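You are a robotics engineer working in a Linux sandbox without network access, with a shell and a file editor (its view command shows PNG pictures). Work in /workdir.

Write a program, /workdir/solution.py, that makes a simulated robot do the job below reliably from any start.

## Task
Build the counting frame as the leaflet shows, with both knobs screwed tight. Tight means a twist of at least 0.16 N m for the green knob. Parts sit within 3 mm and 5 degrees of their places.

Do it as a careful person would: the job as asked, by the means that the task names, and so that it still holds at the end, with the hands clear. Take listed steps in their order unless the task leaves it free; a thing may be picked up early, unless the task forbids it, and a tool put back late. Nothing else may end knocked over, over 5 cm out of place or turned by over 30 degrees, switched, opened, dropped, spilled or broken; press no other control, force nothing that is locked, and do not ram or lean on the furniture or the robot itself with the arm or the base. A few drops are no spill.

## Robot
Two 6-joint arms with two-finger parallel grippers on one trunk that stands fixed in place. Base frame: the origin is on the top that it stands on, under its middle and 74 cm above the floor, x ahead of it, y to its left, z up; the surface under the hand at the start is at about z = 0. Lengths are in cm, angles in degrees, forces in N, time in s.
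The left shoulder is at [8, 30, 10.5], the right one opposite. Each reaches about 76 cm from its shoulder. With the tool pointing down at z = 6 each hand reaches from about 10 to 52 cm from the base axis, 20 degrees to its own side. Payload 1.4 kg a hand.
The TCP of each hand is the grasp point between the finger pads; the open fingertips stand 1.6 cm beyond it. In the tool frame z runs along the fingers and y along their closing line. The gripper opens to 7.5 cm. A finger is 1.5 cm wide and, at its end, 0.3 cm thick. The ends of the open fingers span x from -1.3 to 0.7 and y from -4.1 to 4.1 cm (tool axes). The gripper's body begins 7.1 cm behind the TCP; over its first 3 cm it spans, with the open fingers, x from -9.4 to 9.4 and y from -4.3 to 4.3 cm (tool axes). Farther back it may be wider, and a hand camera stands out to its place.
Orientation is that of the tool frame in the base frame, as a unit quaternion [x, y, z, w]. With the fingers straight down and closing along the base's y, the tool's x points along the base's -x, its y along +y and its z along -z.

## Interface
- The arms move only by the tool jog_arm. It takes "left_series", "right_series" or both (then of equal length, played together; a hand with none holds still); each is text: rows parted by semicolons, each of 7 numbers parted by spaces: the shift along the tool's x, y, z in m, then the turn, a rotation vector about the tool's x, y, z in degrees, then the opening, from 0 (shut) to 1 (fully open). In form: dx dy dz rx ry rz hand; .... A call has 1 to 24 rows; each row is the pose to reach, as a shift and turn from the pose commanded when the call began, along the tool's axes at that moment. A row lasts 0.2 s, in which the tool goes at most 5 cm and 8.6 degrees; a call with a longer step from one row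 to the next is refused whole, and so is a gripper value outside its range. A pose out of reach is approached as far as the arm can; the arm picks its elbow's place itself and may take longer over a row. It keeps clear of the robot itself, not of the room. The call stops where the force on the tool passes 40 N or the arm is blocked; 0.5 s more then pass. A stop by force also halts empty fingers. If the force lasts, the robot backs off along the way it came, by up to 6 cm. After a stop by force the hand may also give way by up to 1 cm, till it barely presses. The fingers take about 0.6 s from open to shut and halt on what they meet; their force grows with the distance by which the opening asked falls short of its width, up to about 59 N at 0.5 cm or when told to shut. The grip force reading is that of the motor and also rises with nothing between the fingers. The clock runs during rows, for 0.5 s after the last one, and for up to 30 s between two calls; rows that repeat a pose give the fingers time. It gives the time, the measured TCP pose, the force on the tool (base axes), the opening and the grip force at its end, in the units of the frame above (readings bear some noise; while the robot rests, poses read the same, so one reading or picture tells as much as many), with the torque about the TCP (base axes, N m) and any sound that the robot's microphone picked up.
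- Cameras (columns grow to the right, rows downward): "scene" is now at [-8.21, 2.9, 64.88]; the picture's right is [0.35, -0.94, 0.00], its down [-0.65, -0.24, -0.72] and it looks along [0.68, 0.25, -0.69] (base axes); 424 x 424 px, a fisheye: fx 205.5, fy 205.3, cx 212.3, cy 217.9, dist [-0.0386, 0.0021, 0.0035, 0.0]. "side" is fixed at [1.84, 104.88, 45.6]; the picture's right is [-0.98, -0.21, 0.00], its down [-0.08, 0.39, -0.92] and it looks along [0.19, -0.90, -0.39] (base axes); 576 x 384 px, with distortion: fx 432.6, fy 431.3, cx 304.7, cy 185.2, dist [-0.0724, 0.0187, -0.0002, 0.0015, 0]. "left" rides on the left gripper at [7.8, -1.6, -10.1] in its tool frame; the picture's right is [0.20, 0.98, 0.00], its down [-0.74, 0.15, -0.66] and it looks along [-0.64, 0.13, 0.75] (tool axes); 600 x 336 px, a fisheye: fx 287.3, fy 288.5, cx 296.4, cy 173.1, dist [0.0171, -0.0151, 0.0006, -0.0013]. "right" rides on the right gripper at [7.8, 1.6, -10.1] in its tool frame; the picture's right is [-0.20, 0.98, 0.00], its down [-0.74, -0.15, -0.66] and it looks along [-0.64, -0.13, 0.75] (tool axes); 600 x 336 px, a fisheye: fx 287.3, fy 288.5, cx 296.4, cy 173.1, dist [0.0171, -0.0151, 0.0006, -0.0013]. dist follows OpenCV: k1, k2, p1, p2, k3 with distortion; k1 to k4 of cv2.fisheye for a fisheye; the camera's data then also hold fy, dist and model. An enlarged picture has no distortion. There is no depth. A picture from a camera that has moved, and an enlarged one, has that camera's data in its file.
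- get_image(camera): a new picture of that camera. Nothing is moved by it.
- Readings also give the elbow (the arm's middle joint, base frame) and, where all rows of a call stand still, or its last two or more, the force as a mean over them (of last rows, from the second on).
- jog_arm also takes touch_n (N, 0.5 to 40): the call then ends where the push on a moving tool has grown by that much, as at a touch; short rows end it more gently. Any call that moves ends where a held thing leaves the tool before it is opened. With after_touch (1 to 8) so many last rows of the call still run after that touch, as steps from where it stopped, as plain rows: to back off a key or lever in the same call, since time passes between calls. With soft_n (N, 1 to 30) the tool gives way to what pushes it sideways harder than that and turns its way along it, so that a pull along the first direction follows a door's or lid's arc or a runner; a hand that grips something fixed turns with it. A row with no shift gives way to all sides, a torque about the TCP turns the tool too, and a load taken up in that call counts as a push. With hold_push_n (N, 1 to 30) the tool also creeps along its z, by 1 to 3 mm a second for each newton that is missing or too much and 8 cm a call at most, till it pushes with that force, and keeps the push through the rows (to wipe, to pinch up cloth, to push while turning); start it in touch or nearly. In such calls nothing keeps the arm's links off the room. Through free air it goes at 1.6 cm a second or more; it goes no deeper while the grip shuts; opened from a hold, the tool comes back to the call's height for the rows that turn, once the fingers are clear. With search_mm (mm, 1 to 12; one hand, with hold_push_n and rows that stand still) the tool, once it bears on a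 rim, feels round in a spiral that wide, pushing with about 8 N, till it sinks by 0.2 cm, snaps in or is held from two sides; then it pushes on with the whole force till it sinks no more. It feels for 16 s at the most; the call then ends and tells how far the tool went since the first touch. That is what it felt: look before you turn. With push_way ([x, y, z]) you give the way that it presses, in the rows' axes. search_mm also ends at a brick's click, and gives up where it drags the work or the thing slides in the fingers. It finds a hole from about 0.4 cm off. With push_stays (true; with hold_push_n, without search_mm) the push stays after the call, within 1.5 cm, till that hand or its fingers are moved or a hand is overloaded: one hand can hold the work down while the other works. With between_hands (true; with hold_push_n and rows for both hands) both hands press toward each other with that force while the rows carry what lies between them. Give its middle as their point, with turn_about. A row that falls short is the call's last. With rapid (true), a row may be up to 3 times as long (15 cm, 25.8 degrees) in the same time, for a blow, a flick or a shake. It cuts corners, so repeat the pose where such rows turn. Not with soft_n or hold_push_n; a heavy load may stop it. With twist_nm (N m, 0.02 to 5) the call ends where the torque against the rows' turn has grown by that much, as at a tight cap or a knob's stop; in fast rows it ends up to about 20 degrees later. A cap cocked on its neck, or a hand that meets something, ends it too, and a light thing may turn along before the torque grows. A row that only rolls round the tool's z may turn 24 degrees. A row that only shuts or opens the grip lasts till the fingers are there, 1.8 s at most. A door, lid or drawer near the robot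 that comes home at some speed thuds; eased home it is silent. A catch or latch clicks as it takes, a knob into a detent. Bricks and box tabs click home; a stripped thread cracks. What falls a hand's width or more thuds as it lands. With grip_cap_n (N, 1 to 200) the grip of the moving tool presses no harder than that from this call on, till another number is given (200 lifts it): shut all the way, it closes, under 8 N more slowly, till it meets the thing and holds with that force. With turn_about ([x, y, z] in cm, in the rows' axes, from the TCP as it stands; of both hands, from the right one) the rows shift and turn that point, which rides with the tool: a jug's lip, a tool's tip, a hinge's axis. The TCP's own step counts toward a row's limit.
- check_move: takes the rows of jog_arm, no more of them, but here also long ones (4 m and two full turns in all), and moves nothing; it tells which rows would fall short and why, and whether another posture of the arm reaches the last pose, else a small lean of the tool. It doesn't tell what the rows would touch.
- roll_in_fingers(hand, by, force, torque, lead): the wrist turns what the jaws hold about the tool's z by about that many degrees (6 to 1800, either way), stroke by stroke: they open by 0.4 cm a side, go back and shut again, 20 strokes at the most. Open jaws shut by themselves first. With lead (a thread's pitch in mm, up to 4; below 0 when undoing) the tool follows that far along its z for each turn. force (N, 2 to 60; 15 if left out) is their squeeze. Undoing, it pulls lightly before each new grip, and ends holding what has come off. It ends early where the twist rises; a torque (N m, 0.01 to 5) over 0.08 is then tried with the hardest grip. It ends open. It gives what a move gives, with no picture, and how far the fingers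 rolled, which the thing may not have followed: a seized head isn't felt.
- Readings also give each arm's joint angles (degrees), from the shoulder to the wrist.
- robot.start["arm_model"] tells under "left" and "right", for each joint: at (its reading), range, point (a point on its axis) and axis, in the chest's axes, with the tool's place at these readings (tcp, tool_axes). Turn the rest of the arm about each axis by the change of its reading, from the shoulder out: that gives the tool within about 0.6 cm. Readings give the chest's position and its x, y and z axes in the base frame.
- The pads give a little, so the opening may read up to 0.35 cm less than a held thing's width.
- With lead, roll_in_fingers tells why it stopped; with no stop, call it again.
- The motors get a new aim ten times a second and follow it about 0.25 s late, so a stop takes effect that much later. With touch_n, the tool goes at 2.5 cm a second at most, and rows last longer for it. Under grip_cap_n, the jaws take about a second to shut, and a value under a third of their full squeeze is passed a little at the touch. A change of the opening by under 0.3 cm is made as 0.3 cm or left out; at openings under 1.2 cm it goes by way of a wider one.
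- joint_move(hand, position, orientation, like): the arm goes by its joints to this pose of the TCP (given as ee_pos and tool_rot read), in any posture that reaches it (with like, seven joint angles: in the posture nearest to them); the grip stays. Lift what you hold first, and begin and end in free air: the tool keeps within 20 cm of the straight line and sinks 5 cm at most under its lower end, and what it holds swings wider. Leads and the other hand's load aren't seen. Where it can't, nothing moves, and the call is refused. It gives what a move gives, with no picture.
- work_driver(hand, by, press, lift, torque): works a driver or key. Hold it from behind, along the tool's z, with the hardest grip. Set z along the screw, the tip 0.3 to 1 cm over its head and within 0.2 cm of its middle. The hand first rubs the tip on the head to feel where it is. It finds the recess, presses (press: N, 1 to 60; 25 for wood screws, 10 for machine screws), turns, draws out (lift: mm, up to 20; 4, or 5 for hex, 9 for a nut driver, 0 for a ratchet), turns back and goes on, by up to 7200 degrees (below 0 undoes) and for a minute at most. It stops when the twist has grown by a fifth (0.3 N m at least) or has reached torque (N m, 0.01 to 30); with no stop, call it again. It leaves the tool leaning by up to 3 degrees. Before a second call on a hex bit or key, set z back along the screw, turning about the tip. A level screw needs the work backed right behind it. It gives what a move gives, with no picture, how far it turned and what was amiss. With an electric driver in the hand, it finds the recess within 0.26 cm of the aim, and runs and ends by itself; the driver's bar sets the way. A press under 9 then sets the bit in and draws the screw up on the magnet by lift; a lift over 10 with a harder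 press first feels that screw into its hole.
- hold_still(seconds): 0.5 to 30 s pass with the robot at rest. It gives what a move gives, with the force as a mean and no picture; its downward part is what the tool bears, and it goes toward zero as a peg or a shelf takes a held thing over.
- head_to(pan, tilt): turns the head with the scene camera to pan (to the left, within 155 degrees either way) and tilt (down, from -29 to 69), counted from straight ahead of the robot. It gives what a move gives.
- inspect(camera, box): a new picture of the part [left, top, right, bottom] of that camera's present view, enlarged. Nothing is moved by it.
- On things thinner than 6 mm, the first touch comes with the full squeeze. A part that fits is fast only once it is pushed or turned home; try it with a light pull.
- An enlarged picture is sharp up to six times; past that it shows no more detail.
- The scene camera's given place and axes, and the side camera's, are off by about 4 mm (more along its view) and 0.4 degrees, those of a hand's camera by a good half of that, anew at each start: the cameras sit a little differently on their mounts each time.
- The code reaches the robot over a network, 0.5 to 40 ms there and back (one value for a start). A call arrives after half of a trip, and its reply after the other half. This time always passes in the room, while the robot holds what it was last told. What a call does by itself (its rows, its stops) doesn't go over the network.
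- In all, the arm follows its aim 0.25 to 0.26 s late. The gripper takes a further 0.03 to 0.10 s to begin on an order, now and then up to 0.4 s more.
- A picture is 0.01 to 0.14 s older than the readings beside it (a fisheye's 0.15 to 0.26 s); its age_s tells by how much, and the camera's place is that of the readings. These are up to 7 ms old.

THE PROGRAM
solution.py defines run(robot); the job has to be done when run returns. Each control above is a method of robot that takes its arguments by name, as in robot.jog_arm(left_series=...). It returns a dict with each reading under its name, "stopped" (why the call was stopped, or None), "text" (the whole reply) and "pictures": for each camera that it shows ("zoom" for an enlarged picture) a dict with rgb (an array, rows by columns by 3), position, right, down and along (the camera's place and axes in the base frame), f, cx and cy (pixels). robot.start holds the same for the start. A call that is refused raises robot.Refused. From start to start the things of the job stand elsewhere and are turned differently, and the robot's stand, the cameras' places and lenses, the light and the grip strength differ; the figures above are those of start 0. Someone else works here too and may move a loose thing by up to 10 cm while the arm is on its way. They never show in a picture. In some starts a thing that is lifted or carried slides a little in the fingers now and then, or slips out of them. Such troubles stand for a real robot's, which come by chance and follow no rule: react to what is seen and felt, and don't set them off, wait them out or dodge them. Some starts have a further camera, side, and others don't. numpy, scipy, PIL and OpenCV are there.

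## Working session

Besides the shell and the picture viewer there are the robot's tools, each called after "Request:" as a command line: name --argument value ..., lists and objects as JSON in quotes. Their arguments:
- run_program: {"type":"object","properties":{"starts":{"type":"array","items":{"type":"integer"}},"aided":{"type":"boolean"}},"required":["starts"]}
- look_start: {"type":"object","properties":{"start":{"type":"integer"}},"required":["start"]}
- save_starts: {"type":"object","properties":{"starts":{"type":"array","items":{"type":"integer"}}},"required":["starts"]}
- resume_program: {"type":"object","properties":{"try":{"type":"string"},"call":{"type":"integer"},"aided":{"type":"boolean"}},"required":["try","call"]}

Start 0 reads:
t: 0.0
left_ee_pos: [39.84, 29.28, 11.45]
left_tool_rot: [-0.003, 1.0, -0.006, -0.004]
left_wrist_force: [0.3, -0.1, -0.2]
left_torque: [-0.01, 0.0, 0.0]
left_gripper_width: 7.5
left_grip_force: 0.0
left_joint angles: [0.7, 25.2, 0.0, 76.1, 79.1, 89.2, 1.0]
left_elbow: [19.21, 29.8, 34.38]
right_ee_pos: [39.9, -29.42, 12.12]
right_tool_rot: [0.003, 1.0, 0.006, -0.008]
right_wrist_force: [0.7, -0.7, 0.0]
right_torque: [-0.02, 0.0, -0.02]
right_gripper_width: 7.5
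right_grip_force: 0.0
right_joint angles: [0.5, 26.0, 0.0, 73.6, 81.4, 89.3, 0.9]
right_elbow: [19.61, -29.9, 34.19]
chest position: [0.0, 0.01, 10.48]
chest axes: [[1.0, 0.0, 0.0], [0.0, 1.0, 0.0], [0.0, 0.0, 1.0]]
head pan, tilt: [20.4, 43.9]
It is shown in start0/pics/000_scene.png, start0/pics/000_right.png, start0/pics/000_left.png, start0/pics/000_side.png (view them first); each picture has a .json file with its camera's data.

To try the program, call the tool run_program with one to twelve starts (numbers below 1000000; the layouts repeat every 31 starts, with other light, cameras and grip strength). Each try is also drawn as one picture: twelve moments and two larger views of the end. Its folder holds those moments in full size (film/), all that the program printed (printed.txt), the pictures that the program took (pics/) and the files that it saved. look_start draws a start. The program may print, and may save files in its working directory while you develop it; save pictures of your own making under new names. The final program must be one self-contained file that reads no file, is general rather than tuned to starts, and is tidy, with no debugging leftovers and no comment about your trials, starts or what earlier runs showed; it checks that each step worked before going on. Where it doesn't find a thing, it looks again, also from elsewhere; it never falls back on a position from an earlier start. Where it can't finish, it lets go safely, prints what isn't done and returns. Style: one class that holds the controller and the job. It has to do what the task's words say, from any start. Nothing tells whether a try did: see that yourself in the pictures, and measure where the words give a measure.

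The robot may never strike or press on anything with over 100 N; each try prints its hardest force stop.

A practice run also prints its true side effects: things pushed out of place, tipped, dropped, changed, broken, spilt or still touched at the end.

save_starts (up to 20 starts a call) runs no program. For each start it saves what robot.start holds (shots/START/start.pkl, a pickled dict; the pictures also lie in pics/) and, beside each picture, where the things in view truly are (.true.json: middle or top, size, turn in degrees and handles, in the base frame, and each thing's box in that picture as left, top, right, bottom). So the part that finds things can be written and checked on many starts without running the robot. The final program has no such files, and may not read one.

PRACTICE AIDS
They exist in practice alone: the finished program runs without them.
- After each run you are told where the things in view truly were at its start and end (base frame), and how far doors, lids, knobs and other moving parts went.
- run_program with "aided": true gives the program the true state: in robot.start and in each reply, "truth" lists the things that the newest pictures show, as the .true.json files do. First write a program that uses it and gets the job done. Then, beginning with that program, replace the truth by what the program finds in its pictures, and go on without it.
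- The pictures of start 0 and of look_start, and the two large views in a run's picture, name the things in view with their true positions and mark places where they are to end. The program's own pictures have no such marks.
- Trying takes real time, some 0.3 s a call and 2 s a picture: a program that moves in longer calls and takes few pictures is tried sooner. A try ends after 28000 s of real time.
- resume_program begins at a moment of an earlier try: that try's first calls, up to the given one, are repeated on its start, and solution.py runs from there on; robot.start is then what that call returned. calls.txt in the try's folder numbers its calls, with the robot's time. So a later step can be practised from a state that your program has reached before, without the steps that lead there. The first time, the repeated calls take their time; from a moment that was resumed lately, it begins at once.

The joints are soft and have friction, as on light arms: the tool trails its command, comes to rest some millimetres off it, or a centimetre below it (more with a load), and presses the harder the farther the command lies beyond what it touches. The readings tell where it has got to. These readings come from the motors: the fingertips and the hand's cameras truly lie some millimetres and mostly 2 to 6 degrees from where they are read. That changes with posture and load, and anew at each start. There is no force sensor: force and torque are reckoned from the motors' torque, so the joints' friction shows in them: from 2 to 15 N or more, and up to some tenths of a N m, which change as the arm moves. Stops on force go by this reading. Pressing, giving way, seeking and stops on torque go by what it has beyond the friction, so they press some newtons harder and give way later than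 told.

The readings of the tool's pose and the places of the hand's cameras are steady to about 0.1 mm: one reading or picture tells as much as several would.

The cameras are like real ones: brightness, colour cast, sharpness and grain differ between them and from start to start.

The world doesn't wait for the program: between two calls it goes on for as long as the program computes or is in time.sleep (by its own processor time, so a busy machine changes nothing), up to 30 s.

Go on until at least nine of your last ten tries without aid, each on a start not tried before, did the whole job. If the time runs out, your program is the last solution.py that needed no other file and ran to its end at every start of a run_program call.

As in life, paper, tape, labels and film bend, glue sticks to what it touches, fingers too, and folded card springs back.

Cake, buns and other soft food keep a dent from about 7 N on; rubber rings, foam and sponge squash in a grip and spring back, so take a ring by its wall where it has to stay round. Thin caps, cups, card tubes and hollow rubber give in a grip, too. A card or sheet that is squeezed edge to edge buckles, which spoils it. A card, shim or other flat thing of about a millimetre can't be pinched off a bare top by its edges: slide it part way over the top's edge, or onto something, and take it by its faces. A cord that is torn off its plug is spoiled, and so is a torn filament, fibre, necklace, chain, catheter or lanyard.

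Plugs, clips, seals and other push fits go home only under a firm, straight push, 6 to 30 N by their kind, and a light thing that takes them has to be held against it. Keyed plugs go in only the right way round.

```bash
cd /workdir; ls -laR . | head -60; nproc; free -g; python3 -c "import cv2, numpy, scipy; print(cv2.__version__, numpy.__version__, scipy.__version__)"; pip list 2>/dev/null
```

```text
.:
total 16
drwxr-xr-x  4 agent agent 4096 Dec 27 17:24 .
drwxr-xr-x 22 root  root  4096 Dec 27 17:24 ..
drwxr-xr-x  2 agent agent 4096 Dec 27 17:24 pics
drwxr-xr-x  3 agent agent 4096 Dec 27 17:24 start0

./pics:
total 8
drwxr-xr-x 2 agent agent 4096 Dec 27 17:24 .
drwxr-xr-x 4 agent agent 4096 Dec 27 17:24 ..

./start0:
total 12
drwxr-xr-x 3 agent agent 4096 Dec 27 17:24 .
drwxr-xr-x 4 agent agent 4096 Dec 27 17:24 ..
drwxr-xr-x 2 agent agent 4096 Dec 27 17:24 pics

./start0/pics:
total 1184
drwxr-xr-x 2 agent agent   4096 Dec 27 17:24 .
drwxr-xr-x 3 agent agent   4096 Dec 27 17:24 ..
-rw-r--r-- 1 agent agent    273 Jan  1  1970 000_left.json
-rw-r--r-- 1 agent agent 310693 Jan  1  1970 000_left.png
-rw-r--r-- 1 agent agent    274 Jan  1  1970 000_right.json
-rw-r--r-- 1 agent agent 221174 Jan  1  1970 000_right.png
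-rw-r--r-- 1 agent agent    266 Jan  1  1970 000_scene.json
-rw-r--r-- 1 agent agent 307055 Jan  1  1970 000_scene.png
-rw-r--r-- 1 agent agent    274 Jan  1  1970 000_side.json
-rw-r--r-- 1 agent agent 346552 Jan  1  1970 000_side.png
2
               total        used        free      shared  buff/cache   available
Mem:               3           0           3           0           0           3
Swap:              0           0           0
4.12.0 2.3.5 1.16.1
```

View /workdir/start0/pics/000_scene.png

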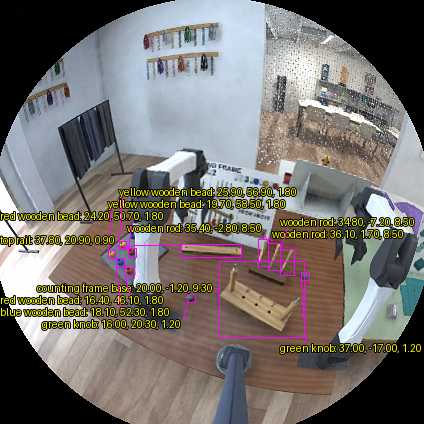

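View /workdir/start0/pics/000_right.png

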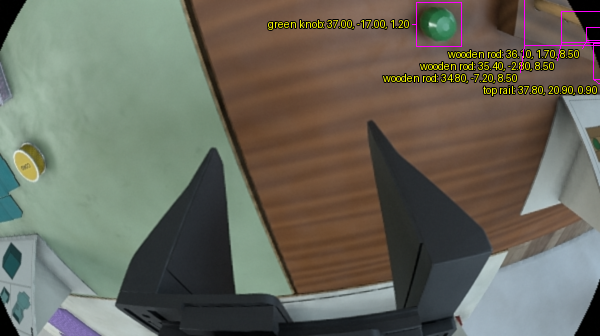

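View /workdir/start0/pics/000_left.png

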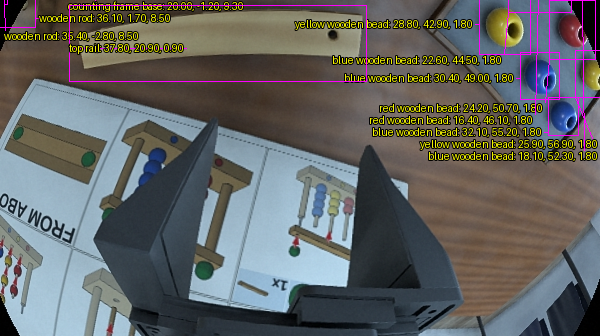

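View /workdir/start0/pics/000_side.png

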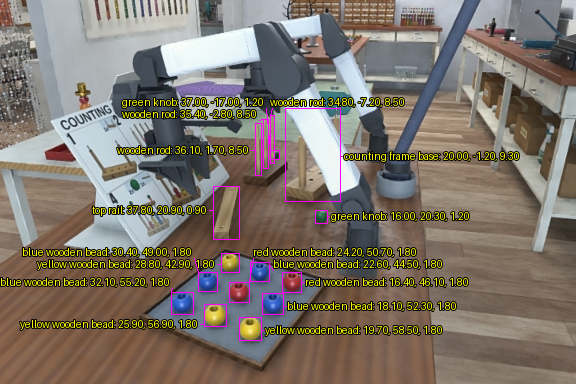

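Request:
save_starts --starts '[0,1,2,3,4,5,6,7,8,9,10,11,12,13,14,15]'

```text
shots/0: start.pkl, pics/000_scene.true.json, pics/000_right.true.json, pics/000_left.true.json, pics/000_side.true.json
shots/1: start.pkl, pics/000_scene.true.json, pics/000_right.true.json, pics/000_left.true.json, pics/000_side.true.json
shots/2: start.pkl, pics/000_scene.true.json, pics/000_right.true.json, pics/000_left.true.json, pics/000_side.true.json
shots/3: start.pkl, pics/000_scene.true.json, pics/000_right.true.json, pics/000_left.true.json, pics/000_side.true.json
shots/4: start.pkl, pics/000_scene.true.json, pics/000_right.true.json, pics/000_left.true.json, pics/000_side.true.json
shots/5: start.pkl, pics/000_scene.true.json, pics/000_right.true.json, pics/000_left.true.json, pics/000_side.true.json
shots/6: start.pkl, pics/000_scene.true.json, pics/000_right.true.json, pics/000_left.true.json, pics/000_side.true.json
shots/7: start.pkl, pics/000_scene.true.json, pics/000_right.true.json, pics/000_left.true.json, pics/000_side.true.json
shots/8: start.pkl, pics/000_scene.true.json, pics/000_right.true.json, pics/000_left.true.json, pics/000_side.true.json
shots/9: start.pkl, pics/000_scene.true.json, pics/000_right.true.json, pics/000_left.true.json, pics/000_side.true.json
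shots/10: start.pkl, pics/000_scene.true.json, pics/000_right.true.json, pics/000_left.true.json, pics/000_side.true.json
shots/11: start.pkl, pics/000_scene.true.json, pics/000_right.true.json, pics/000_left.true.json, pics/000_side.true.json
shots/12: start.pkl, pics/000_scene.true.json, pics/000_right.true.json, pics/000_left.true.json, pics/000_side.true.json
shots/13: start.pkl, pics/000_scene.true.json, pics/000_right.true.json, pics/000_left.true.json, pics/000_side.true.json
shots/14: start.pkl, pics/000_scene.true.json, pics/000_right.true.json, pics/000_left.true.json, pics/000_side.true.json
shots/15: start.pkl, pics/000_scene.true.json, pics/000_right.true.json, pics/000_left.true.json, pics/000_side.true.json
```

```bash
cd /workdir; cat start0/pics/*.json; ls shots shots/0 shots/0/pics; cat shots/0/pics/*scene*.true.json
```

```text
{"position": [32.07, 27.77, 21.61], "right": [-0.2085, 0.9779, -0.0113], "down": [0.7423, 0.1658, 0.6492], "along": [0.6368, 0.1269, -0.7605], "f": 287.3, "cx": 296.4, "cy": 173.1, "fy": 288.5, "dist": [0.0171, -0.0151, 0.0006, -0.0013], "model": "fisheye", "age_s": 0.222}{"position": [32.27, -27.88, 22.33], "right": [0.2102, 0.9776, 0.0089], "down": [0.7471, -0.1665, 0.6435], "along": [0.6306, -0.1285, -0.7654], "f": 287.3, "cx": 296.4, "cy": 173.1, "fy": 288.5, "dist": [0.0171, -0.0151, 0.0006, -0.0013], "model": "fisheye", "age_s": 0.164}{"position": [-8.21, 2.9, 64.88], "right": [0.3489, -0.9371, 0.0], "down": [-0.6493, -0.2418, -0.7211], "along": [0.6758, 0.2516, -0.6928], "f": 205.5, "cx": 212.3, "cy": 217.9, "fy": 205.3, "dist": [-0.0386, 0.0021, 0.0035, 0.0], "model": "fisheye", "age_s": 0.212}{"position": [1.84, 104.88, 45.6], "right": [-0.9785, -0.2062, 0.0], "down": [-0.0812, 0.3853, -0.9192], "along": [0.1896, -0.8994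, -0.3938], "f": 432.6, "cx": 304.7, "cy": 185.2, "fy": 431.3, "dist": [-0.0724, 0.0187, -0.0002, 0.0015, 0], "model": "radial", "age_s": 0.109}shots:
0
1
10
11
12
13
14
15
2
3
4
5
6
7
8
9

shots/0:
pics
start.pkl

shots/0/pics:
000_left.json
000_left.png
000_left.true.json
000_right.json
000_right.png
000_right.true.json
000_scene.json
000_scene.png
000_scene.true.json
000_side.json
000_side.png
000_side.true.json
{"time_s": 0.0, "things": [{"name": "counting frame base", "centre": [20.0, -1.2, 9.3], "size": [23.6, 8.0, 18.6], "yaw": 74.0, "tilt": 0, "foot_top_z": [0.0, 18.6], "box": [219, 261, 304, 337]}, {"name": "wooden rod", "centre": [36.1, 1.7, 8.5], "size": [1.0, 1.0, 16.0], "yaw": -99.0, "tilt": 0, "foot_top_z": [0.5, 16.5], "box": [258, 239, 268, 266]}, {"name": "wooden rod", "centre": [35.4, -2.8, 8.5], "size": [1.0, 1.0, 16.0], "yaw": -99.0, "tilt": 0, "foot_top_z": [0.5, 16.5], "box": [268, 243, 280, 270]}, {"name": "wooden rod", "centre": [34.8, -7.2, 8.5], "size": [1.0, 1.0, 16.0], "yaw": -99.0, "tilt": 0, "foot_top_z": [0.5, 16.5], "box": [280, 249, 294, 275]}, {"name": "red wooden bead", "centre": [24.2, 50.7, 1.8], "size": [3.2, 3.0, 2.6], "yaw": -105.0, "tilt": 0, "foot_top_z": [0.5, 3.1], "box": [128, 248, 136, 257]}, {"name": "red wooden bead", "centre": [16.4, 46.1, 1.8], "size": [3.2, 3.0, 2.6], "yaw": -105.0, "tilt": 0, "foot_top_z": [0.5, 3.1], "box": [125, 267, 134, 276]}, {"name": "yellow wooden bead", "centre": [19.7, 58.5, 1.8], "size": [3.2, 3.0, 2.6], "yaw": -105.0, "tilt": 0, "foot_top_z": [0.5, 3.1], "box": [108, 250, 115, 258]}, {"name": "yellow wooden bead", "centre": [28.8, 42.9, 1.8], "size": [3.2, 3.0, 2.6], "yaw": -105.0, "tilt": 0, "foot_top_z": [0.5, 3.1]}, {"name": "yellow wooden bead", "centre": [25.9, 56.9, 1.8], "size": [3.2,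 3.0, 2.6], "yaw": -105.0, "tilt": 0, "foot_top_z": [0.5, 3.1], "box": [119, 241, 126, 249]}, {"name": "blue wooden bead", "centre": [18.1, 52.3, 1.8], "size": [3.2, 3.0, 2.6], "yaw": -105.0, "tilt": 0, "foot_top_z": [0.5, 3.1], "box": [116, 258, 124, 267]}, {"name": "blue wooden bead", "centre": [22.6, 44.5, 1.8], "size": [3.2, 3.0, 2.6], "yaw": -105.0, "tilt": 0, "foot_top_z": [0.5, 3.1]}, {"name": "blue wooden bead", "centre": [32.1, 55.2, 1.8], "size": [3.2, 3.0, 2.6], "yaw": -105.0, "tilt": 0, "foot_top_z": [0.5, 3.1]}, {"name": "blue wooden bead", "centre": [30.4, 49.0, 1.8], "size": [3.2, 3.0, 2.6], "yaw": -105.0, "tilt": 0, "foot_top_z": [0.5, 3.1]}, {"name": "top rail", "centre": [37.8, 20.9, 0.9], "size": [23.6, 3.2, 1.7], "yaw": -75.0, "tilt": 0, "foot_top_z": [0.0, 1.7], "box": [181, 244, 241, 257]}, {"name": "green knob", "centre": [16.0, 20.3, 1.2], "size": [2.8, 2.8, 2.4], "yaw": 100.0, "tilt": 0, "foot_top_z": [0.0, 2.4], "box": [187, 294, 195, 302]}, {"name": "green knob", "centre": [37.0, -17.0, 1.2], "size": [2.8, 2.8, 2.4], "yaw": 162.0, "tilt": 0, "foot_top_z": [0.0, 2.4], "box": [301, 272, 309, 280]}]}
```

Request:
save_starts --starts '[16,17,18,19,20,21,22,23,24,25,26,27,28,29,30]'

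```text
shots/16: start.pkl, pics/000_scene.true.json, pics/000_right.true.json, pics/000_left.true.json, pics/000_side.true.json
shots/17: start.pkl, pics/000_scene.true.json, pics/000_right.true.json, pics/000_left.true.json, pics/000_side.true.json
shots/18: start.pkl, pics/000_scene.true.json, pics/000_right.true.json, pics/000_left.true.json, pics/000_side.true.json
shots/19: start.pkl, pics/000_scene.true.json, pics/000_right.true.json, pics/000_left.true.json, pics/000_side.true.json
shots/20: start.pkl, pics/000_scene.true.json, pics/000_right.true.json, pics/000_left.true.json, pics/000_side.true.json
shots/21: start.pkl, pics/000_scene.true.json, pics/000_right.true.json, pics/000_left.true.json, pics/000_side.true.json
shots/22: start.pkl, pics/000_scene.true.json, pics/000_right.true.json, pics/000_left.true.json, pics/000_side.true.json
shots/23: start.pkl, pics/000_scene.true.json, pics/000_right.true.json, pics/000_left.true.json, pics/000_side.true.json
start 24: the simulator could not run this start; take another
shots/25: start.pkl, pics/000_scene.true.json, pics/000_right.true.json, pics/000_left.true.json, pics/000_side.true.json
shots/26: start.pkl, pics/000_scene.true.json, pics/000_right.true.json, pics/000_left.true.json, pics/000_side.true.json
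shots/27: start.pkl, pics/000_scene.true.json, pics/000_right.true.json, pics/000_left.true.json, pics/000_side.true.json
shots/28: start.pkl, pics/000_scene.true.json, pics/000_right.true.json, pics/000_left.true.json, pics/000_side.true.json
shots/29: start.pkl, pics/000_scene.true.json, pics/000_right.true.json, pics/000_left.true.json, pics/000_side.true.json
shots/30: start.pkl, pics/000_scene.true.json, pics/000_right.true.json, pics/000_left.true.json, pics/000_side.true.json
```

```bash
cd /workdir; python3 -c "
import pickle
s=pickle.load(open('shots/0/start.pkl','rb'))
for k,v in s.items():
    if k=='pictures':
        for c,p in v.items(): print(c,{a:(b if a!='rgb' else b.shape) for a,b in p.items()})
    else: print(k,repr(v))
"
python3 - <<'E'
import cv2,numpy as np
ims=[cv2.imread(f'/workdir/shots/{i}/pics/000_scene.png') for i in range(12)]
print([i.shape for i in ims])
ims=[cv2.resize(i,(480,480)) for i in ims]
cv2.imwrite('/tmp/a.png',np.vstack([np.hstack(ims[k*4:k*4+4]) for k in range(3)]))
E
```

```text
stopped None
text 't: 0.0\nleft_ee_pos: [39.84, 29.28, 11.45]\nleft_tool_rot: [-0.003, 1.0, -0.006, -0.004]\nleft_wrist_force: [0.3, -0.1, -0.2]\nleft_torque: [-0.01, 0.0, 0.0]\nleft_gripper_width: 7.5\nleft_grip_force: 0.0\nleft_joint angles: [0.7, 25.2, 0.0, 76.1, 79.1, 89.2, 1.0]\nleft_elbow: [19.21, 29.8, 34.38]\nright_ee_pos: [39.9, -29.42, 12.12]\nright_tool_rot: [0.003, 1.0, 0.006, -0.008]\nright_wrist_force: [0.7, -0.7, 0.0]\nright_torque: [-0.02, 0.0, -0.02]\nright_gripper_width: 7.5\nright_grip_force: 0.0\nright_joint angles: [0.5, 26.0, 0.0, 73.6, 81.4, 89.3, 0.9]\nright_elbow: [19.61, -29.9, 34.19]\nchest position: [0.0, 0.01, 10.48]\nchest axes: [[1.0, 0.0, 0.0], [0.0, 1.0, 0.0], [0.0, 0.0, 1.0]]\nhead pan, tilt: [20.4, 43.9]'
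t 0.0
left_ee_pos [39.84, 29.28, 11.45]
left_tool_rot [-0.003, 1.0, -0.006, -0.004]
left_wrist_force [0.3, -0.1, -0.2]
left_torque [-0.01, 0.0, 0.0]
left_gripper_width 7.5
left_grip_force 0.0
left_joint angles [0.7, 25.2, 0.0, 76.1, 79.1, 89.2, 1.0]
left_elbow [19.21, 29.8, 34.38]
right_ee_pos [39.9, -29.42, 12.12]
right_tool_rot [0.003, 1.0, 0.006, -0.008]
right_wrist_force [0.7, -0.7, 0.0]
right_torque [-0.02, 0.0, -0.02]
right_gripper_width 7.5
right_grip_force 0.0
right_joint angles [0.5, 26.0, 0.0, 73.6, 81.4, 89.3, 0.9]
right_elbow [19.61, -29.9, 34.19]
chest position [0.0, 0.01, 10.48]
chest axes [[1.0, 0.0, 0.0], [0.0, 1.0, 0.0], [0.0, 0.0, 1.0]]
head pan, tilt [20.4, 43.9]
scene {'position': array([-8.21,  2.9 , 64.88]), 'right': array([ 0.3489, -0.9371,  0.    ]), 'down': array([-0.6493, -0.2418, -0.7211]), 'along': array([ 0.6758,  0.2516, -0.6928]), 'f': 205.5, 'cx': 212.3, 'cy': 217.9, 'fy': 205.3, 'dist': array([-0.0386,  0.0021,  0.0035,  0.    ]), 'model': 'fisheye', 'age_s': 0.212, 'rgb': (424, 424, 3)}
right {'position': array([ 32.27, -27.88,  22.33]), 'right': array([0.2102, 0.9776, 0.0089]), 'down': array([ 0.7471, -0.1665,  0.6435]), 'along': array([ 0.6306, -0.1285, -0.7654]), 'f': 287.3, 'cx': 296.4, 'cy': 173.1, 'fy': 288.5, 'dist': array([ 0.0171, -0.0151,  0.0006, -0.0013]), 'model': 'fisheye', 'age_s': 0.164, 'rgb': (336, 600, 3)}
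left {'position': array([32.07, 27.77, 21.61]), 'right': array([-0.2085,  0.9779, -0.0113]), 'down': array([0.7423, 0.1658, 0.6492]), 'along': array([ 0.6368,  0.1269, -0.7605]), 'f': 287.3, 'cx': 296.4, 'cy': 173.1, 'fy': 288.5, 'dist': array([ 0.0171, -0.0151,  0.0006, -0.0013]), 'model': 'fisheye', 'age_s': 0.222, 'rgb': (336, 600, 3)}
side {'position': array([  1.84, 104.88,  45.6 ]), 'right': array([-0.9785, -0.2062,  0.    ]), 'down': array([-0.0812,  0.3853, -0.9192]), 'along': array([ 0.1896, -0.8994, -0.3938]), 'f': 432.6, 'cx': 304.7, 'cy': 185.2, 'fy': 431.3, 'dist': array([-0.0724,  0.0187, -0.0002,  0.0015,  0.    ]), 'model': 'radial', 'age_s': 0.109, 'rgb': (384, 576, 3)}
arm_model {'left': {'at': [0.69, 25.21, 0.0, 76.14, 79.11, 89.24, 1.02], 'range': [[-148.0, 173.0], [-88.0, 118.0], [0.0, 0.0], [2.0, 175.0], [-88.0, 88.0], [2.0, 178.0], [-118.0, 118.0]], 'point': [[6.0, 30.0, -4.09], [8.0, 29.97, 0.0], [8.0, 29.97, 0.0], [19.24, 29.84, 23.89], [44.44, 29.54, 24.95], [48.33, 29.49, 17.52], [44.35, 29.49, 14.02]], 'axis': [[0.0, 0.0, -1.0], [0.012, 0.9999, 0.0], [0.0, 0.0, 0.0], [0.012, 0.9999, 0.0], [0.012, 0.9999, 0.0], [0.9999, -0.012, -0.0081], [0.0083, 0.0131, 0.9999]], 'slides': [False, False, False, False, False, False, False], 'tcp': [39.85, 29.3, 0.96], 'tool_axes': [[-1.0, -0.0057, 0.0083], [-0.0058, 0.9999, -0.0131], [-0.0083, -0.0131, -0.9999]]}, 'right': {'at': [0.49, 25.96, 0.0, 73.62, 81.35, 89.27, 0.93], 'range': [[-148.0, 173.0], [-88.0, 118.0], [0.0, 0.0], [2.0, 175.0], [-88.0, 88.0], [2.0, 178.0], [-118.0, 118.0]], 'point': [[6.0, -30.0, -4.09], [8.0, -29.98, 0.0], [8.0, -29.98, 0.0], [19.55, -29.88, 23.74], [44.71, -29.67, 25.58], [48.54, -29.63, 18.12], [44.53, -29.62, 14.66]], 'axis': [[0.0, 0.0, 1.0], [-0.0086, 1.0, 0.0], [0.0, 0.0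, 0.0], [-0.0086, 1.0, 0.0], [-0.0086, 1.0, 0.0], [-0.9998, -0.0086, 0.0161], [-0.0162, 0.0126, -0.9998]], 'slides': [False, False, False, False, False, False, False], 'tcp': [39.92, -29.43, 1.63], 'tool_axes': [[-0.9998, 0.0077, 0.0163], [0.0079, 0.9999, 0.0125], [-0.0162, 0.0126, -0.9998]]}}
[(424, 424, 3), (424, 424, 3), (424, 424, 3), (424, 424, 3), (424, 424, 3), (424, 424, 3), (424, 424, 3), (424, 424, 3), (424, 424, 3), (424, 424, 3), (424, 424, 3), (424, 424, 3)]
```

View /tmp/a.png

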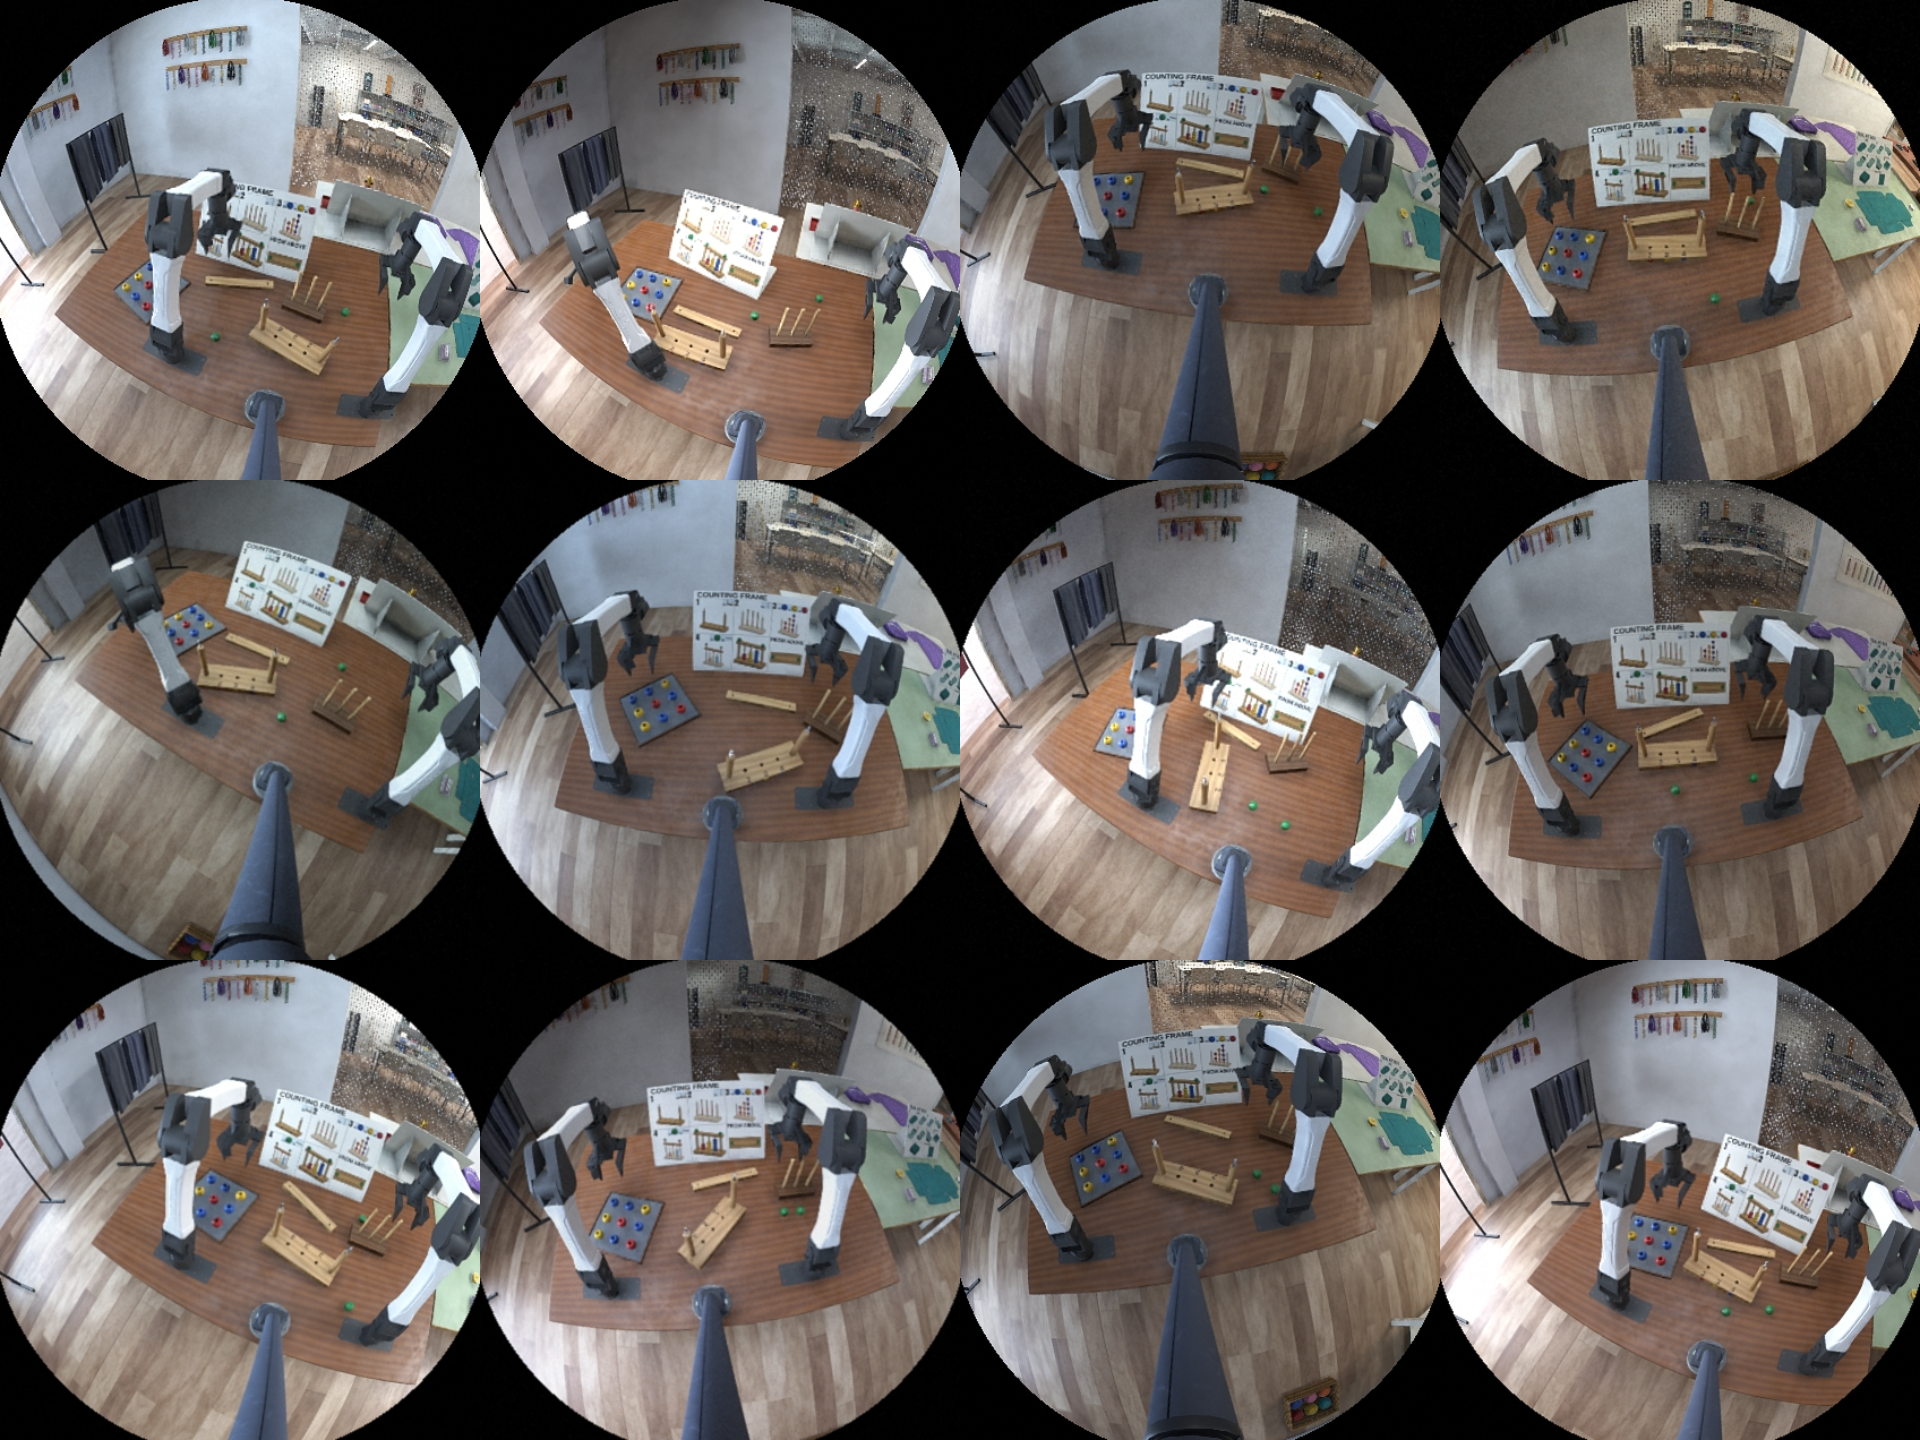

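```bash
cd /workdir; python3 - <<'E'
import json,glob,pickle
for i in range(31):
    T={}
    fs=glob.glob(f'shots/{i}/pics/*.true.json')
    if not fs: continue
    for f in fs:
        for t in json.load(open(f))['things']:
            T[(t['name'],tuple(t['centre']))]=t
    s=pickle.load(open(f'shots/{i}/start.pkl','rb'))
    g=lambda n:[(t['centre'][:2],t['yaw']) for k,t in T.items() if n in k[0]]
    import numpy as np
    b=np.array([c for c,y in g('bead')])
    cnt=[len(g(c+' wooden')) for c in('red','yellow','blue')]
    print(i,'base',g('base'),'rail',g('rail'),'rods',np.mean([c for c,y in g('rod')],0).round(0),g('rod')[0][1],'knob',[c for c,y in g('knob')],'tray',b.mean(0).round(0),g('bead')[0][1],cnt,list(s['pictures'])[3:],np.round(s['left_ee_pos']),np.round(s['right_ee_pos']), s['chest position'],s['pictures']['scene']['position'])
    print('    ',set((k[0],tuple(t['size'])) for k,t in T.items())) if i<3 else 0
E
cat > solution.py <<'E'
import numpy as np, cv2
def run(robot):
    r=robot.head_to(pan=0,tilt=35)
    print(r.keys()); print(r['text'])
    p=robot.get_image(camera='scene')
    print(p['text'])
    for box in ([140,120,290,240],[140,140,220,200],[200,140,280,200],[140,180,220,240],[200,180,280,240],[150,230,300,350]):
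        z=robot.inspect(camera='scene',box=box)
        print(z['text'], {k:(v if k!='rgb' else v.shape) for k,v in z['pictures']['zoom'].items()})
E
```

```text
0 base [([20.0, -1.2], 74.0)] rail [([37.8, 20.9], -75.0)] rods [35. -3.] -99.0 knob [[16.0, 20.3], [37.0, -17.0]] tray [24. 51.] -105.0 [2, 3, 4] ['side'] [40. 29. 11.] [ 40. -29.  12.] [0.0, 0.01, 10.48] [-8.21  2.9  64.88]
     {('counting frame base', (23.6, 8.0, 18.6)), ('wooden rod', (1.0, 1.0, 16.0)), ('yellow wooden bead', (3.2, 3.0, 2.6)), ('blue wooden bead', (3.2, 3.0, 2.6)), ('top rail', (23.6, 3.2, 1.7)), ('green knob', (2.8, 2.8, 2.4)), ('red wooden bead', (3.2, 3.0, 2.6))}
1 base [([17.5, 23.6], -86.0)] rail [([28.5, 23.9], 89.0)] rods [33. -4.] -74.0 knob [[52.2, -11.1], [36.6, 9.9]] tray [31. 50.] -85.0 [2, 2, 4] ['side'] [19. 63. 11.] [ 40. -29.  12.] [-0.0, -0.0, 10.5] [-8.02  3.38 65.59]
     {('counting frame base', (23.6, 8.0, 18.6)), ('wooden rod', (1.0, 1.0, 16.0)), ('yellow wooden bead', (3.2, 3.0, 2.6)), ('blue wooden bead', (3.2, 3.0, 2.6)), ('wooden bead tray', (22.5, 22.5, 1.2)), ('top rail', (23.6, 3.2, 1.7)), ('green knob', (2.8, 2.8, 2.4)), ('red wooden bead', (3.2, 3.0, 2.6))}
2 base [([29.1, 1.7], -72.0)] rail [([42.1, 4.3], -98.0)] rods [ 46. -21.] -105.0 knob [[35.6, -14.5], [30.6, -34.1]] tray [27. 37.] -86.0 [2, 3, 4] ['side'] [40. 29. 12.] [ 39. -22.  13.] [0.0, 0.01, 10.5] [-10.41   0.72  61.81]
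     {('counting frame base', (23.6, 8.0, 18.6)), ('wooden rod', (1.0, 1.0, 16.0)), ('yellow wooden bead', (3.2, 3.0, 2.6)), ('blue wooden bead', (3.2, 3.0, 2.6)), ('top rail', (23.6, 3.2, 1.7)), ('green knob', (2.8, 2.8, 2.4)), ('red wooden bead', (3.2, 3.0, 2.6))}
3 base [([29.0, -3.1], -96.0)] rail [([41.5, -2.8], -88.0)] rods [ 33. -28.] -111.0 knob [[10.9, -14.1], [45.0, -36.3]] tray [32. 30.] -107.0 [2, 3, 4] ['side'] [40. 29. 11.] [ 40. -29.  12.] [0.0, 0.01, 10.5] [-9.16 -1.14 62.96]
4 base [([22.4, 23.7], -68.0)] rail [([37.2, 24.8], -89.0)] rods [28. -8.] -91.0 knob [[47.0, -4.5], [18.0, 6.2]] tray [35. 54.] -112.0 [2, 3, 4] ['side'] [19. 63. 11.] [ 40. -29.  12.] [-0.0, 0.0, 10.52] [-11.12   2.82  61.81]
5 base [([14.8, -9.9], -68.0)] rail [([38.1, -10.5], 82.0)] rods [ 30. -32.] -120.0 knob [[35.7, -47.1], [18.7, -40.9]] tray [34. 24.] -54.0 [2, 3, 4] ['side'] [40. 29. 11.] [ 40. -29.  12.] [-0.0, 0.01, 10.5] [-9.19  0.5  62.87]
6 base [([22.1, 16.9], 15.0)] rail [([42.0, 18.7], 76.0)] rods [38. -4.] -61.0 knob [[16.5, -9.9], [18.4, 1.4]] tray [25. 51.] -74.0 [2, 3, 4] ['side'] [40. 29. 12.] [ 40. -30.  13.] [0.0, 0.01, 10.5] [-9.08  3.68 64.1 ]
7 base [([27.3, -3.6], -90.0)] rail [([40.1, -2.9], 111.0)] rods [ 34. -36.] -92.0 knob [[16.7, -25.8], [15.9, -2.1]] tray [30. 26.] -127.0 [2, 3, 4] ['side'] [40. 29. 11.] [ 40. -30.  12.] [-0.0, -0.01, 10.47] [-8.54 -0.76 63.64]
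8 base [([22.0, -0.9], 77.0)] rail [([40.6, 2.2], -118.0)] rods [ 36. -21.] -90.0 knob [[12.3, -20.0], [43.7, -17.8]] tray [28. 32.] -100.0 [2, 3, 4] ['side'] [40. 29. 11.] [ 40. -29.  12.] [0.0, -0.02, 10.49] [-9.45  3.23 63.4 ]
9 base [([21.9, -2.6], 138.0)] rail [([41.8, -8.6], 102.0)] rods [ 35. -32.] -88.0 knob [[26.2, -26.0], [26.0, -31.8]] tray [27. 27.] -109.0 [2, 3, 4] ['side'] [40. 29. 11.] [ 40. -29.  12.] [0.02, -0.01, 10.51] [-8.98 -0.75 63.11]
10 base [([20.1, -5.6], 62.0)] rail [([41.7, -10.0], 59.0)] rods [ 34. -38.] -119.0 knob [[14.1, -28.9], [19.9, -24.7]] tray [33. 23.] -72.0 [2, 3, 4] ['side'] [40. 29. 12.] [ 40. -30.  13.] [0.0, -0.01, 10.51] [-10.47  -1.07  61.8 ]
11 base [([25.7, 4.6], -100.0)] rail [([38.4, 1.5], -81.0)] rods [ 34. -20.] -85.0 knob [[15.2, -0.2], [19.8, -12.7]] tray [29. 31.] -83.0 [2, 3, 4] ['side'] [40. 29. 11.] [ 40. -30.  12.] [-0.01, -0.01, 10.5] [-8.49  3.3  64.68]
12 base [([20.5, 13.1], -43.0)] rail [([40.3, 15.0], -82.0)] rods [ 27. -18.] -61.0 knob [[18.4, -2.6], [17.5, -13.2]] tray [26. 41.] -83.0 [2, 3, 4] ['side'] [19. 63. 11.] [ 40. -29.  12.] [-0.01, -0.01, 10.52] [-7.81  2.13 65.18]
13 base [([15.1, -8.0], -146.0)] rail [([39.6, -12.4], 71.0)] rods [ 32. -41.] -90.0 knob [[13.5, -37.5], [43.3, -36.8]] tray [28. 14.] -93.0 [2, 3, 4] ['side'] [40. 29. 11.] [ 40. -29.  12.] [-0.01, -0.0, 10.5] [-9.56 -5.05 64.65]
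14 base [([21.8, 18.7], -178.0)] rail [([41.3, 11.9], 73.0)] rods [ 30. -18.] -99.0 knob [[10.9, 4.7], [30.7, 9.5]] tray [25. 44.] -81.0 [2, 3, 4] ['side'] [16. 54. 13.] [ 40. -29.  12.] [0.01, -0.0, 10.5] [-10.37   0.15  61.8 ]
15 base [([21.0, -6.1], 179.0)] rail [([33.6, 10.5], -172.0)] rods [ 43. -21.] -92.0 knob [[39.0, -2.9], [32.7, -26.2]] tray [28. 35.] -100.0 [2, 3, 4] ['side'] [40. 29. 12.] [ 31. -29.  12.] [0.02, 0.01, 10.5] [-10.7    1.93  61.8 ]
16 base [([28.1, -16.9], -3.0)] rail [([40.8, -36.7], -97.0)] rods [ 31. -43.] -89.0 knob [[51.2, -40.6], [15.8, -25.4]] tray [22.  6.] -81.0 [2, 3, 4] ['side'] [40. 29. 12.] [ 40. -29.  13.] [0.0, -0.0, 10.5] [-9.6  -2.56 62.92]
17 base [([10.0, -13.4], 180.0)] rail [([28.2, -5.2], -83.0)] rods [ 37. -27.] -111.0 knob [[40.0, 7.4], [18.0, -26.9]] tray [35. 35.] -113.0 [2, 3, 4] ['side'] [40. 29. 11.] [ 40. -30.  12.] [0.0, -0.0, 10.49] [-8.61  0.63 63.52]
18 base [([23.1, 3.3], 11.0)] rail [([42.2, 4.8], 93.0)] rods [ 29. -14.] -67.0 knob [[29.8, 26.9], [26.1, 18.7]] tray [29. 46.] -98.0 [2, 3, 4] ['side'] [19. 63. 11.] [ 40. -29.  12.] [0.0, 0.0, 10.5] [-10.28   0.23  61.88]
19 base [([28.5, -3.9], -79.0)] rail [([38.2, -7.3], -90.0)] rods [ 48. -31.] -73.0 knob [[44.5, -10.6], [17.7, -11.3]] tray [32. 26.] -72.0 [2, 3, 4] ['side'] [40. 29. 11.] [ 40. -29.  13.] [0.0, 0.0, 10.49] [-8.99  2.49 63.56]
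20 base [([24.1, -9.0], -92.0)] rail [([37.9, -11.0], 62.0)] rods [ 41. -36.] -95.0 knob [[31.3, -28.6], [22.0, -27.8]] tray [28. 27.] -125.0 [2, 3, 4] ['side'] [40. 29. 11.] [ 39. -22.  12.] [0.0, -0.01, 10.51] [-8.52 -1.86 63.91]
21 base [([24.5, 8.9], 153.0)] rail [([41.7, 14.2], 81.0)] rods [ 37. -14.] -109.0 knob [[6.3, -10.0], [47.4, -6.3]] tray [29. 44.] -75.0 [2, 3, 4] ['side'] [19. 63. 10.] [ 40. -29.  13.] [0.0, -0.0, 10.52] [-11.08   2.75  61.8 ]
22 base [([30.2, 13.4], 175.0)] rail [([15.1, -7.2], -103.0)] rods [ 42. -14.] -101.0 knob [[33.7, -18.5], [32.8, 4.1]] tray [37. 34.] -94.0 [2, 3, 4] ['side'] [40. 29. 11.] [ 40. -29.  12.] [0.01, -0.0, 10.51] [-9.56  3.12 63.21]
23 base [([20.8, 8.1], 169.0)] rail [([39.7, -6.9], -93.0)] rods [ 29. -16.] -79.0 knob [[12.2, -6.5], [32.4, -38.5]] tray [29. 29.] -87.0 [2, 3, 4] ['side'] [40. 29. 11.] [ 40. -29.  12.] [-0.0, 0.0, 10.51] [-7.99  0.53 64.4 ]
25 base [([24.2, -2.5], 106.0)] rail [([34.7, 15.7], 171.0)] rods [ 41. -20.] -134.0 knob [[41.5, -8.0], [37.6, 7.0]] tray [33. 35.] -75.0 [2, 3, 4] ['side'] [40. 29. 11.] [ 40. -29.  12.] [0.0, 0.02, 10.49] [-8.83  3.77 64.51]
26 base [([23.8, 10.8], 133.0)] rail [([42.5, 14.9], 112.0)] rods [ 37. -11.] -104.0 knob [[36.1, -23.7], [9.6, -15.7]] tray [26. 44.] -84.0 [2, 3, 4] ['side'] [19. 63. 11.] [ 40. -29.  12.] [0.0, -0.01, 10.5] [-10.36  -0.07  61.8 ]
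27 base [([17.6, -9.4], 9.0)] rail [([38.5, -19.5], 102.0)] rods [ 37. -46.] -102.0 knob [[15.5, -41.9], [12.0, -49.3]] tray [28. 15.] -92.0 [2, 3, 4] ['side'] [40. 29. 11.] [ 40. -29.  12.] [-0.0, -0.02, 10.49] [-9.72 -0.5  62.35]
28 base [([14.3, 13.8], 6.0)] rail [([33.3, 33.4], -180.0)] rods [42.  4.] -106.0 knob [[34.6, 16.3], [46.0, 23.5]] tray [30. 53.] -106.0 [2, 3, 4] ['side'] [19. 63. 11.] [ 40. -29.  12.] [0.0, 0.0, 10.52] [-9.83  1.16 62.32]
29 base [([19.5, 8.8], -112.0)] rail [([40.2, 19.9], 48.0)] rods [ 43. -12.] -112.0 knob [[50.1, -24.6], [18.0, -19.2]] tray [33. 46.] -71.0 [2, 3, 4] ['side'] [19. 63. 11.] [ 40. -29.  12.] [0.02, -0.01, 10.49] [-10.4   -0.61  61.8 ]
30 base [([29.2, -3.1], 81.0)] rail [([10.9, -0.4], 91.0)] rods [ 44. -20.] -72.0 knob [[21.9, -21.1], [43.6, -4.7]] tray [34. 30.] -112.0 [2, 3, 4] ['side'] [40. 29. 11.] [ 40. -30.  12.] [0.01, -0.0, 10.5] [-9.47 -1.88 62.83]
```

Request:
run_program --starts '[3]'

```text
start 3: the program ran to its end; ended at 1 s after 8 calls; force stops 0; side effects: none; picture: runs/003_start3/film.png
truly, at the start (base frame, cm): counting frame base middle [29.0, -3.1, 9.3], turned -96.0 degrees; wooden rod middle [34.9, -23.3, 8.5], turned -111.0 degrees; wooden rod middle [33.2, -27.5, 8.5], turned -111.0 degrees; wooden rod middle [32.0, -32.0, 8.5], turned -112.0 degrees; red wooden bead middle [32.4, 29.9, 1.8], turned -107.0 degrees; red wooden bead middle [24.5, 25.6, 1.8], turned -107.0 degrees; yellow wooden bead middle [28.2, 37.8, 1.8], turned -107.0 degrees; yellow wooden bead middle [36.7, 21.9, 1.8], turned -107.0 degrees; yellow wooden bead middle [34.3, 36.0, 1.8], turned -107.0 degrees; blue wooden bead middle [26.3, 31.7, 1.8], turned -107.0 degrees; blue wooden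 bead middle [30.6, 23.7, 1.8], turned -107.0 degrees; blue wooden bead middle [40.4, 34.1, 1.8], turned -107.0 degrees; blue wooden bead middle [38.6, 28.0, 1.8], turned -107.0 degrees; top rail middle [41.5, -2.8, 0.9], turned -88.0 degrees; green knob middle [10.9, -14.1, 1.2], turned 178.0 degrees; green knob middle [45.0, -36.3, 1.2], turned 166.0 degrees
truly, at the end (base frame, cm): counting frame base middle [29.0, -3.1, 9.3], turned -96.0 degrees; wooden rod middle [34.9, -23.3, 8.5], turned -111.0 degrees; wooden rod middle [33.2, -27.5, 8.5], turned -111.0 degrees; wooden rod middle [32.0, -32.0, 8.5], turned -112.0 degrees; red wooden bead middle [32.4, 29.9, 1.8], turned -107.0 degrees; red wooden bead middle [24.5, 25.6, 1.8], turned -107.0 degrees; yellow wooden bead middle [28.2, 37.8, 1.8], turned -107.0 degrees; yellow wooden bead middle [36.7, 21.9, 1.8], turned -107.0 degrees; yellow wooden bead middle [34.3, 36.0, 1.8], turned -107.0 degrees; blue wooden bead middle [26.3, 31.7, 1.8], turned -107.0 degrees; blue wooden bead middle [30.6, 23.7, 1.8], turned -107.0 degrees; blue wooden bead middle [40.4, 34.1, 1.8], turned -107.0 degrees; blue wooden bead middle [38.6, 28.0, 1.8], turned -107.0 degrees; top rail middle [41.5, -2.8, 0.9], turned -88.0 degrees; green knob middle [10.9, -14.1, 1.2], turned 178.0 degrees; green knob middle [45.0, -36.3, 1.2], turned 166.0 degrees
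.2]
left_torque: [0.01, 0.03, 0.02]
left_gripper_width: 7.5
left_grip_force: 0.0
left_joint angles: [0.7, 25.0, 0.0, 77.1, 78.5, 89.2, 1.0]
left_elbow: [19.2, 29.79, 34.4]
right_ee_pos: [39.88, -29.44, 11.99]
right_tool_rot: [-0.007, 1.0, 0.005, -0.011]
right_wrist_force: [-0.4, -0.1, -0.4]
right_torque: [0.0, 0.04, 0.02]
right_gripper_width: 7.5
right_grip_force: 0.2
right_joint angles: [0.7, 26.3, 0.0, 73.6, 81.5, 89.4, -0.2]
right_elbow: [19.71, -29.81, 34.21]
chest position: [0.0, 0.01, 10.5]
chest axes: [[1.0, 0.0, 0.0], [0.0, 1.0, 0.0], [0.0, 0.0, 1.0]]
head pan, tilt: [0.0, 35.1]
taken
2.44 times; it has an f, cx and cy of its own {'position': array([-7.09,  0.  , 66.2 ]), 'right': array([ 7.e-04, -1.e+00,  0.e+00]), 'down': array([-5.749e-01, -4.000e-04, -8.182e-01]), 'along': array([ 8.182e-01,  6.000e-04, -5.749e-01]), 'f': 500.4, 'cx': 203.3, 'cy': 322.4, 'age_s': 0.209, 'rgb': (424, 424, 3)}
4.78 times; it has an f, cx and cy of its own {'position': array([-7.09,  0.  , 66.21]), 'right': array([ 7.e-04, -1.e+00,  0.e+00]), 'down': array([-5.749e-01, -4.000e-04, -8.182e-01]), 'along': array([ 8.182e-01,  6.000e-04, -5.749e-01]), 'f': 982.6, 'cx': 384.7, 'cy': 462.3, 'age_s': 0.229, 'rgb': (424, 424, 3)}
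4.83 times; it has an f, cx and cy of its own {'position': array([-7.09,  0.  , 66.21]), 'right': array([ 7.e-04, -1.e+00,  0.e+00]), 'down': array([-5.749e-01, -4.000e-04, -8.183e-01]), 'along': array([ 8.183e-01,  6.000e-04, -5.749e-01]), 'f': 991.6, 'cx': 62.7, 'cy': 463.4, 'age_s': 0.206, 'rgb': (424, 424, 3)}
5.01 times; it has an f, cx and cy of its own {'position': array([-7.09,  0.  , 66.21]), 'right': array([ 7.e-04, -1.e+00,  0.e+00]), 'down': array([-5.748e-01, -4.000e-04, -8.183e-01]), 'along': array([ 8.183e-01,  6.000e-04, -5.748e-01]), 'f': 1029.4, 'cx': 384.8, 'cy': 254.5, 'age_s': 0.216, 'rgb': (424, 424, 3)}
5.05 times; it has an f, cx and cy of its own {'position': array([-7.09,  0.  , 66.21]), 'right': array([ 7.e-04, -1.e+00,  0.e+00]), 'down': array([-5.748e-01, -4.000e-04, -8.183e-01]), 'along': array([ 8.183e-01,  6.000e-04, -5.748e-01]), 'f': 1037.6, 'cx': 62.9, 'cy': 254.5, 'age_s': 0.203, 'rgb': (424, 424, 3)}
2.21 times; it has an f, cx and cy of its own {'position': array([-7.09,  0.  , 66.21]), 'right': array([ 7.e-04, -1.e+00,  0.e+00]), 'down': array([-5.748e-01, -4.000e-04, -8.183e-01]), 'along': array([ 8.183e-01,  6.000e-04, -5.748e-01]), 'f': 453.2, 'cx': 171.1, 'cy': 8.0, 'age_s': 0.213, 'rgb': (424, 424, 3)}
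```

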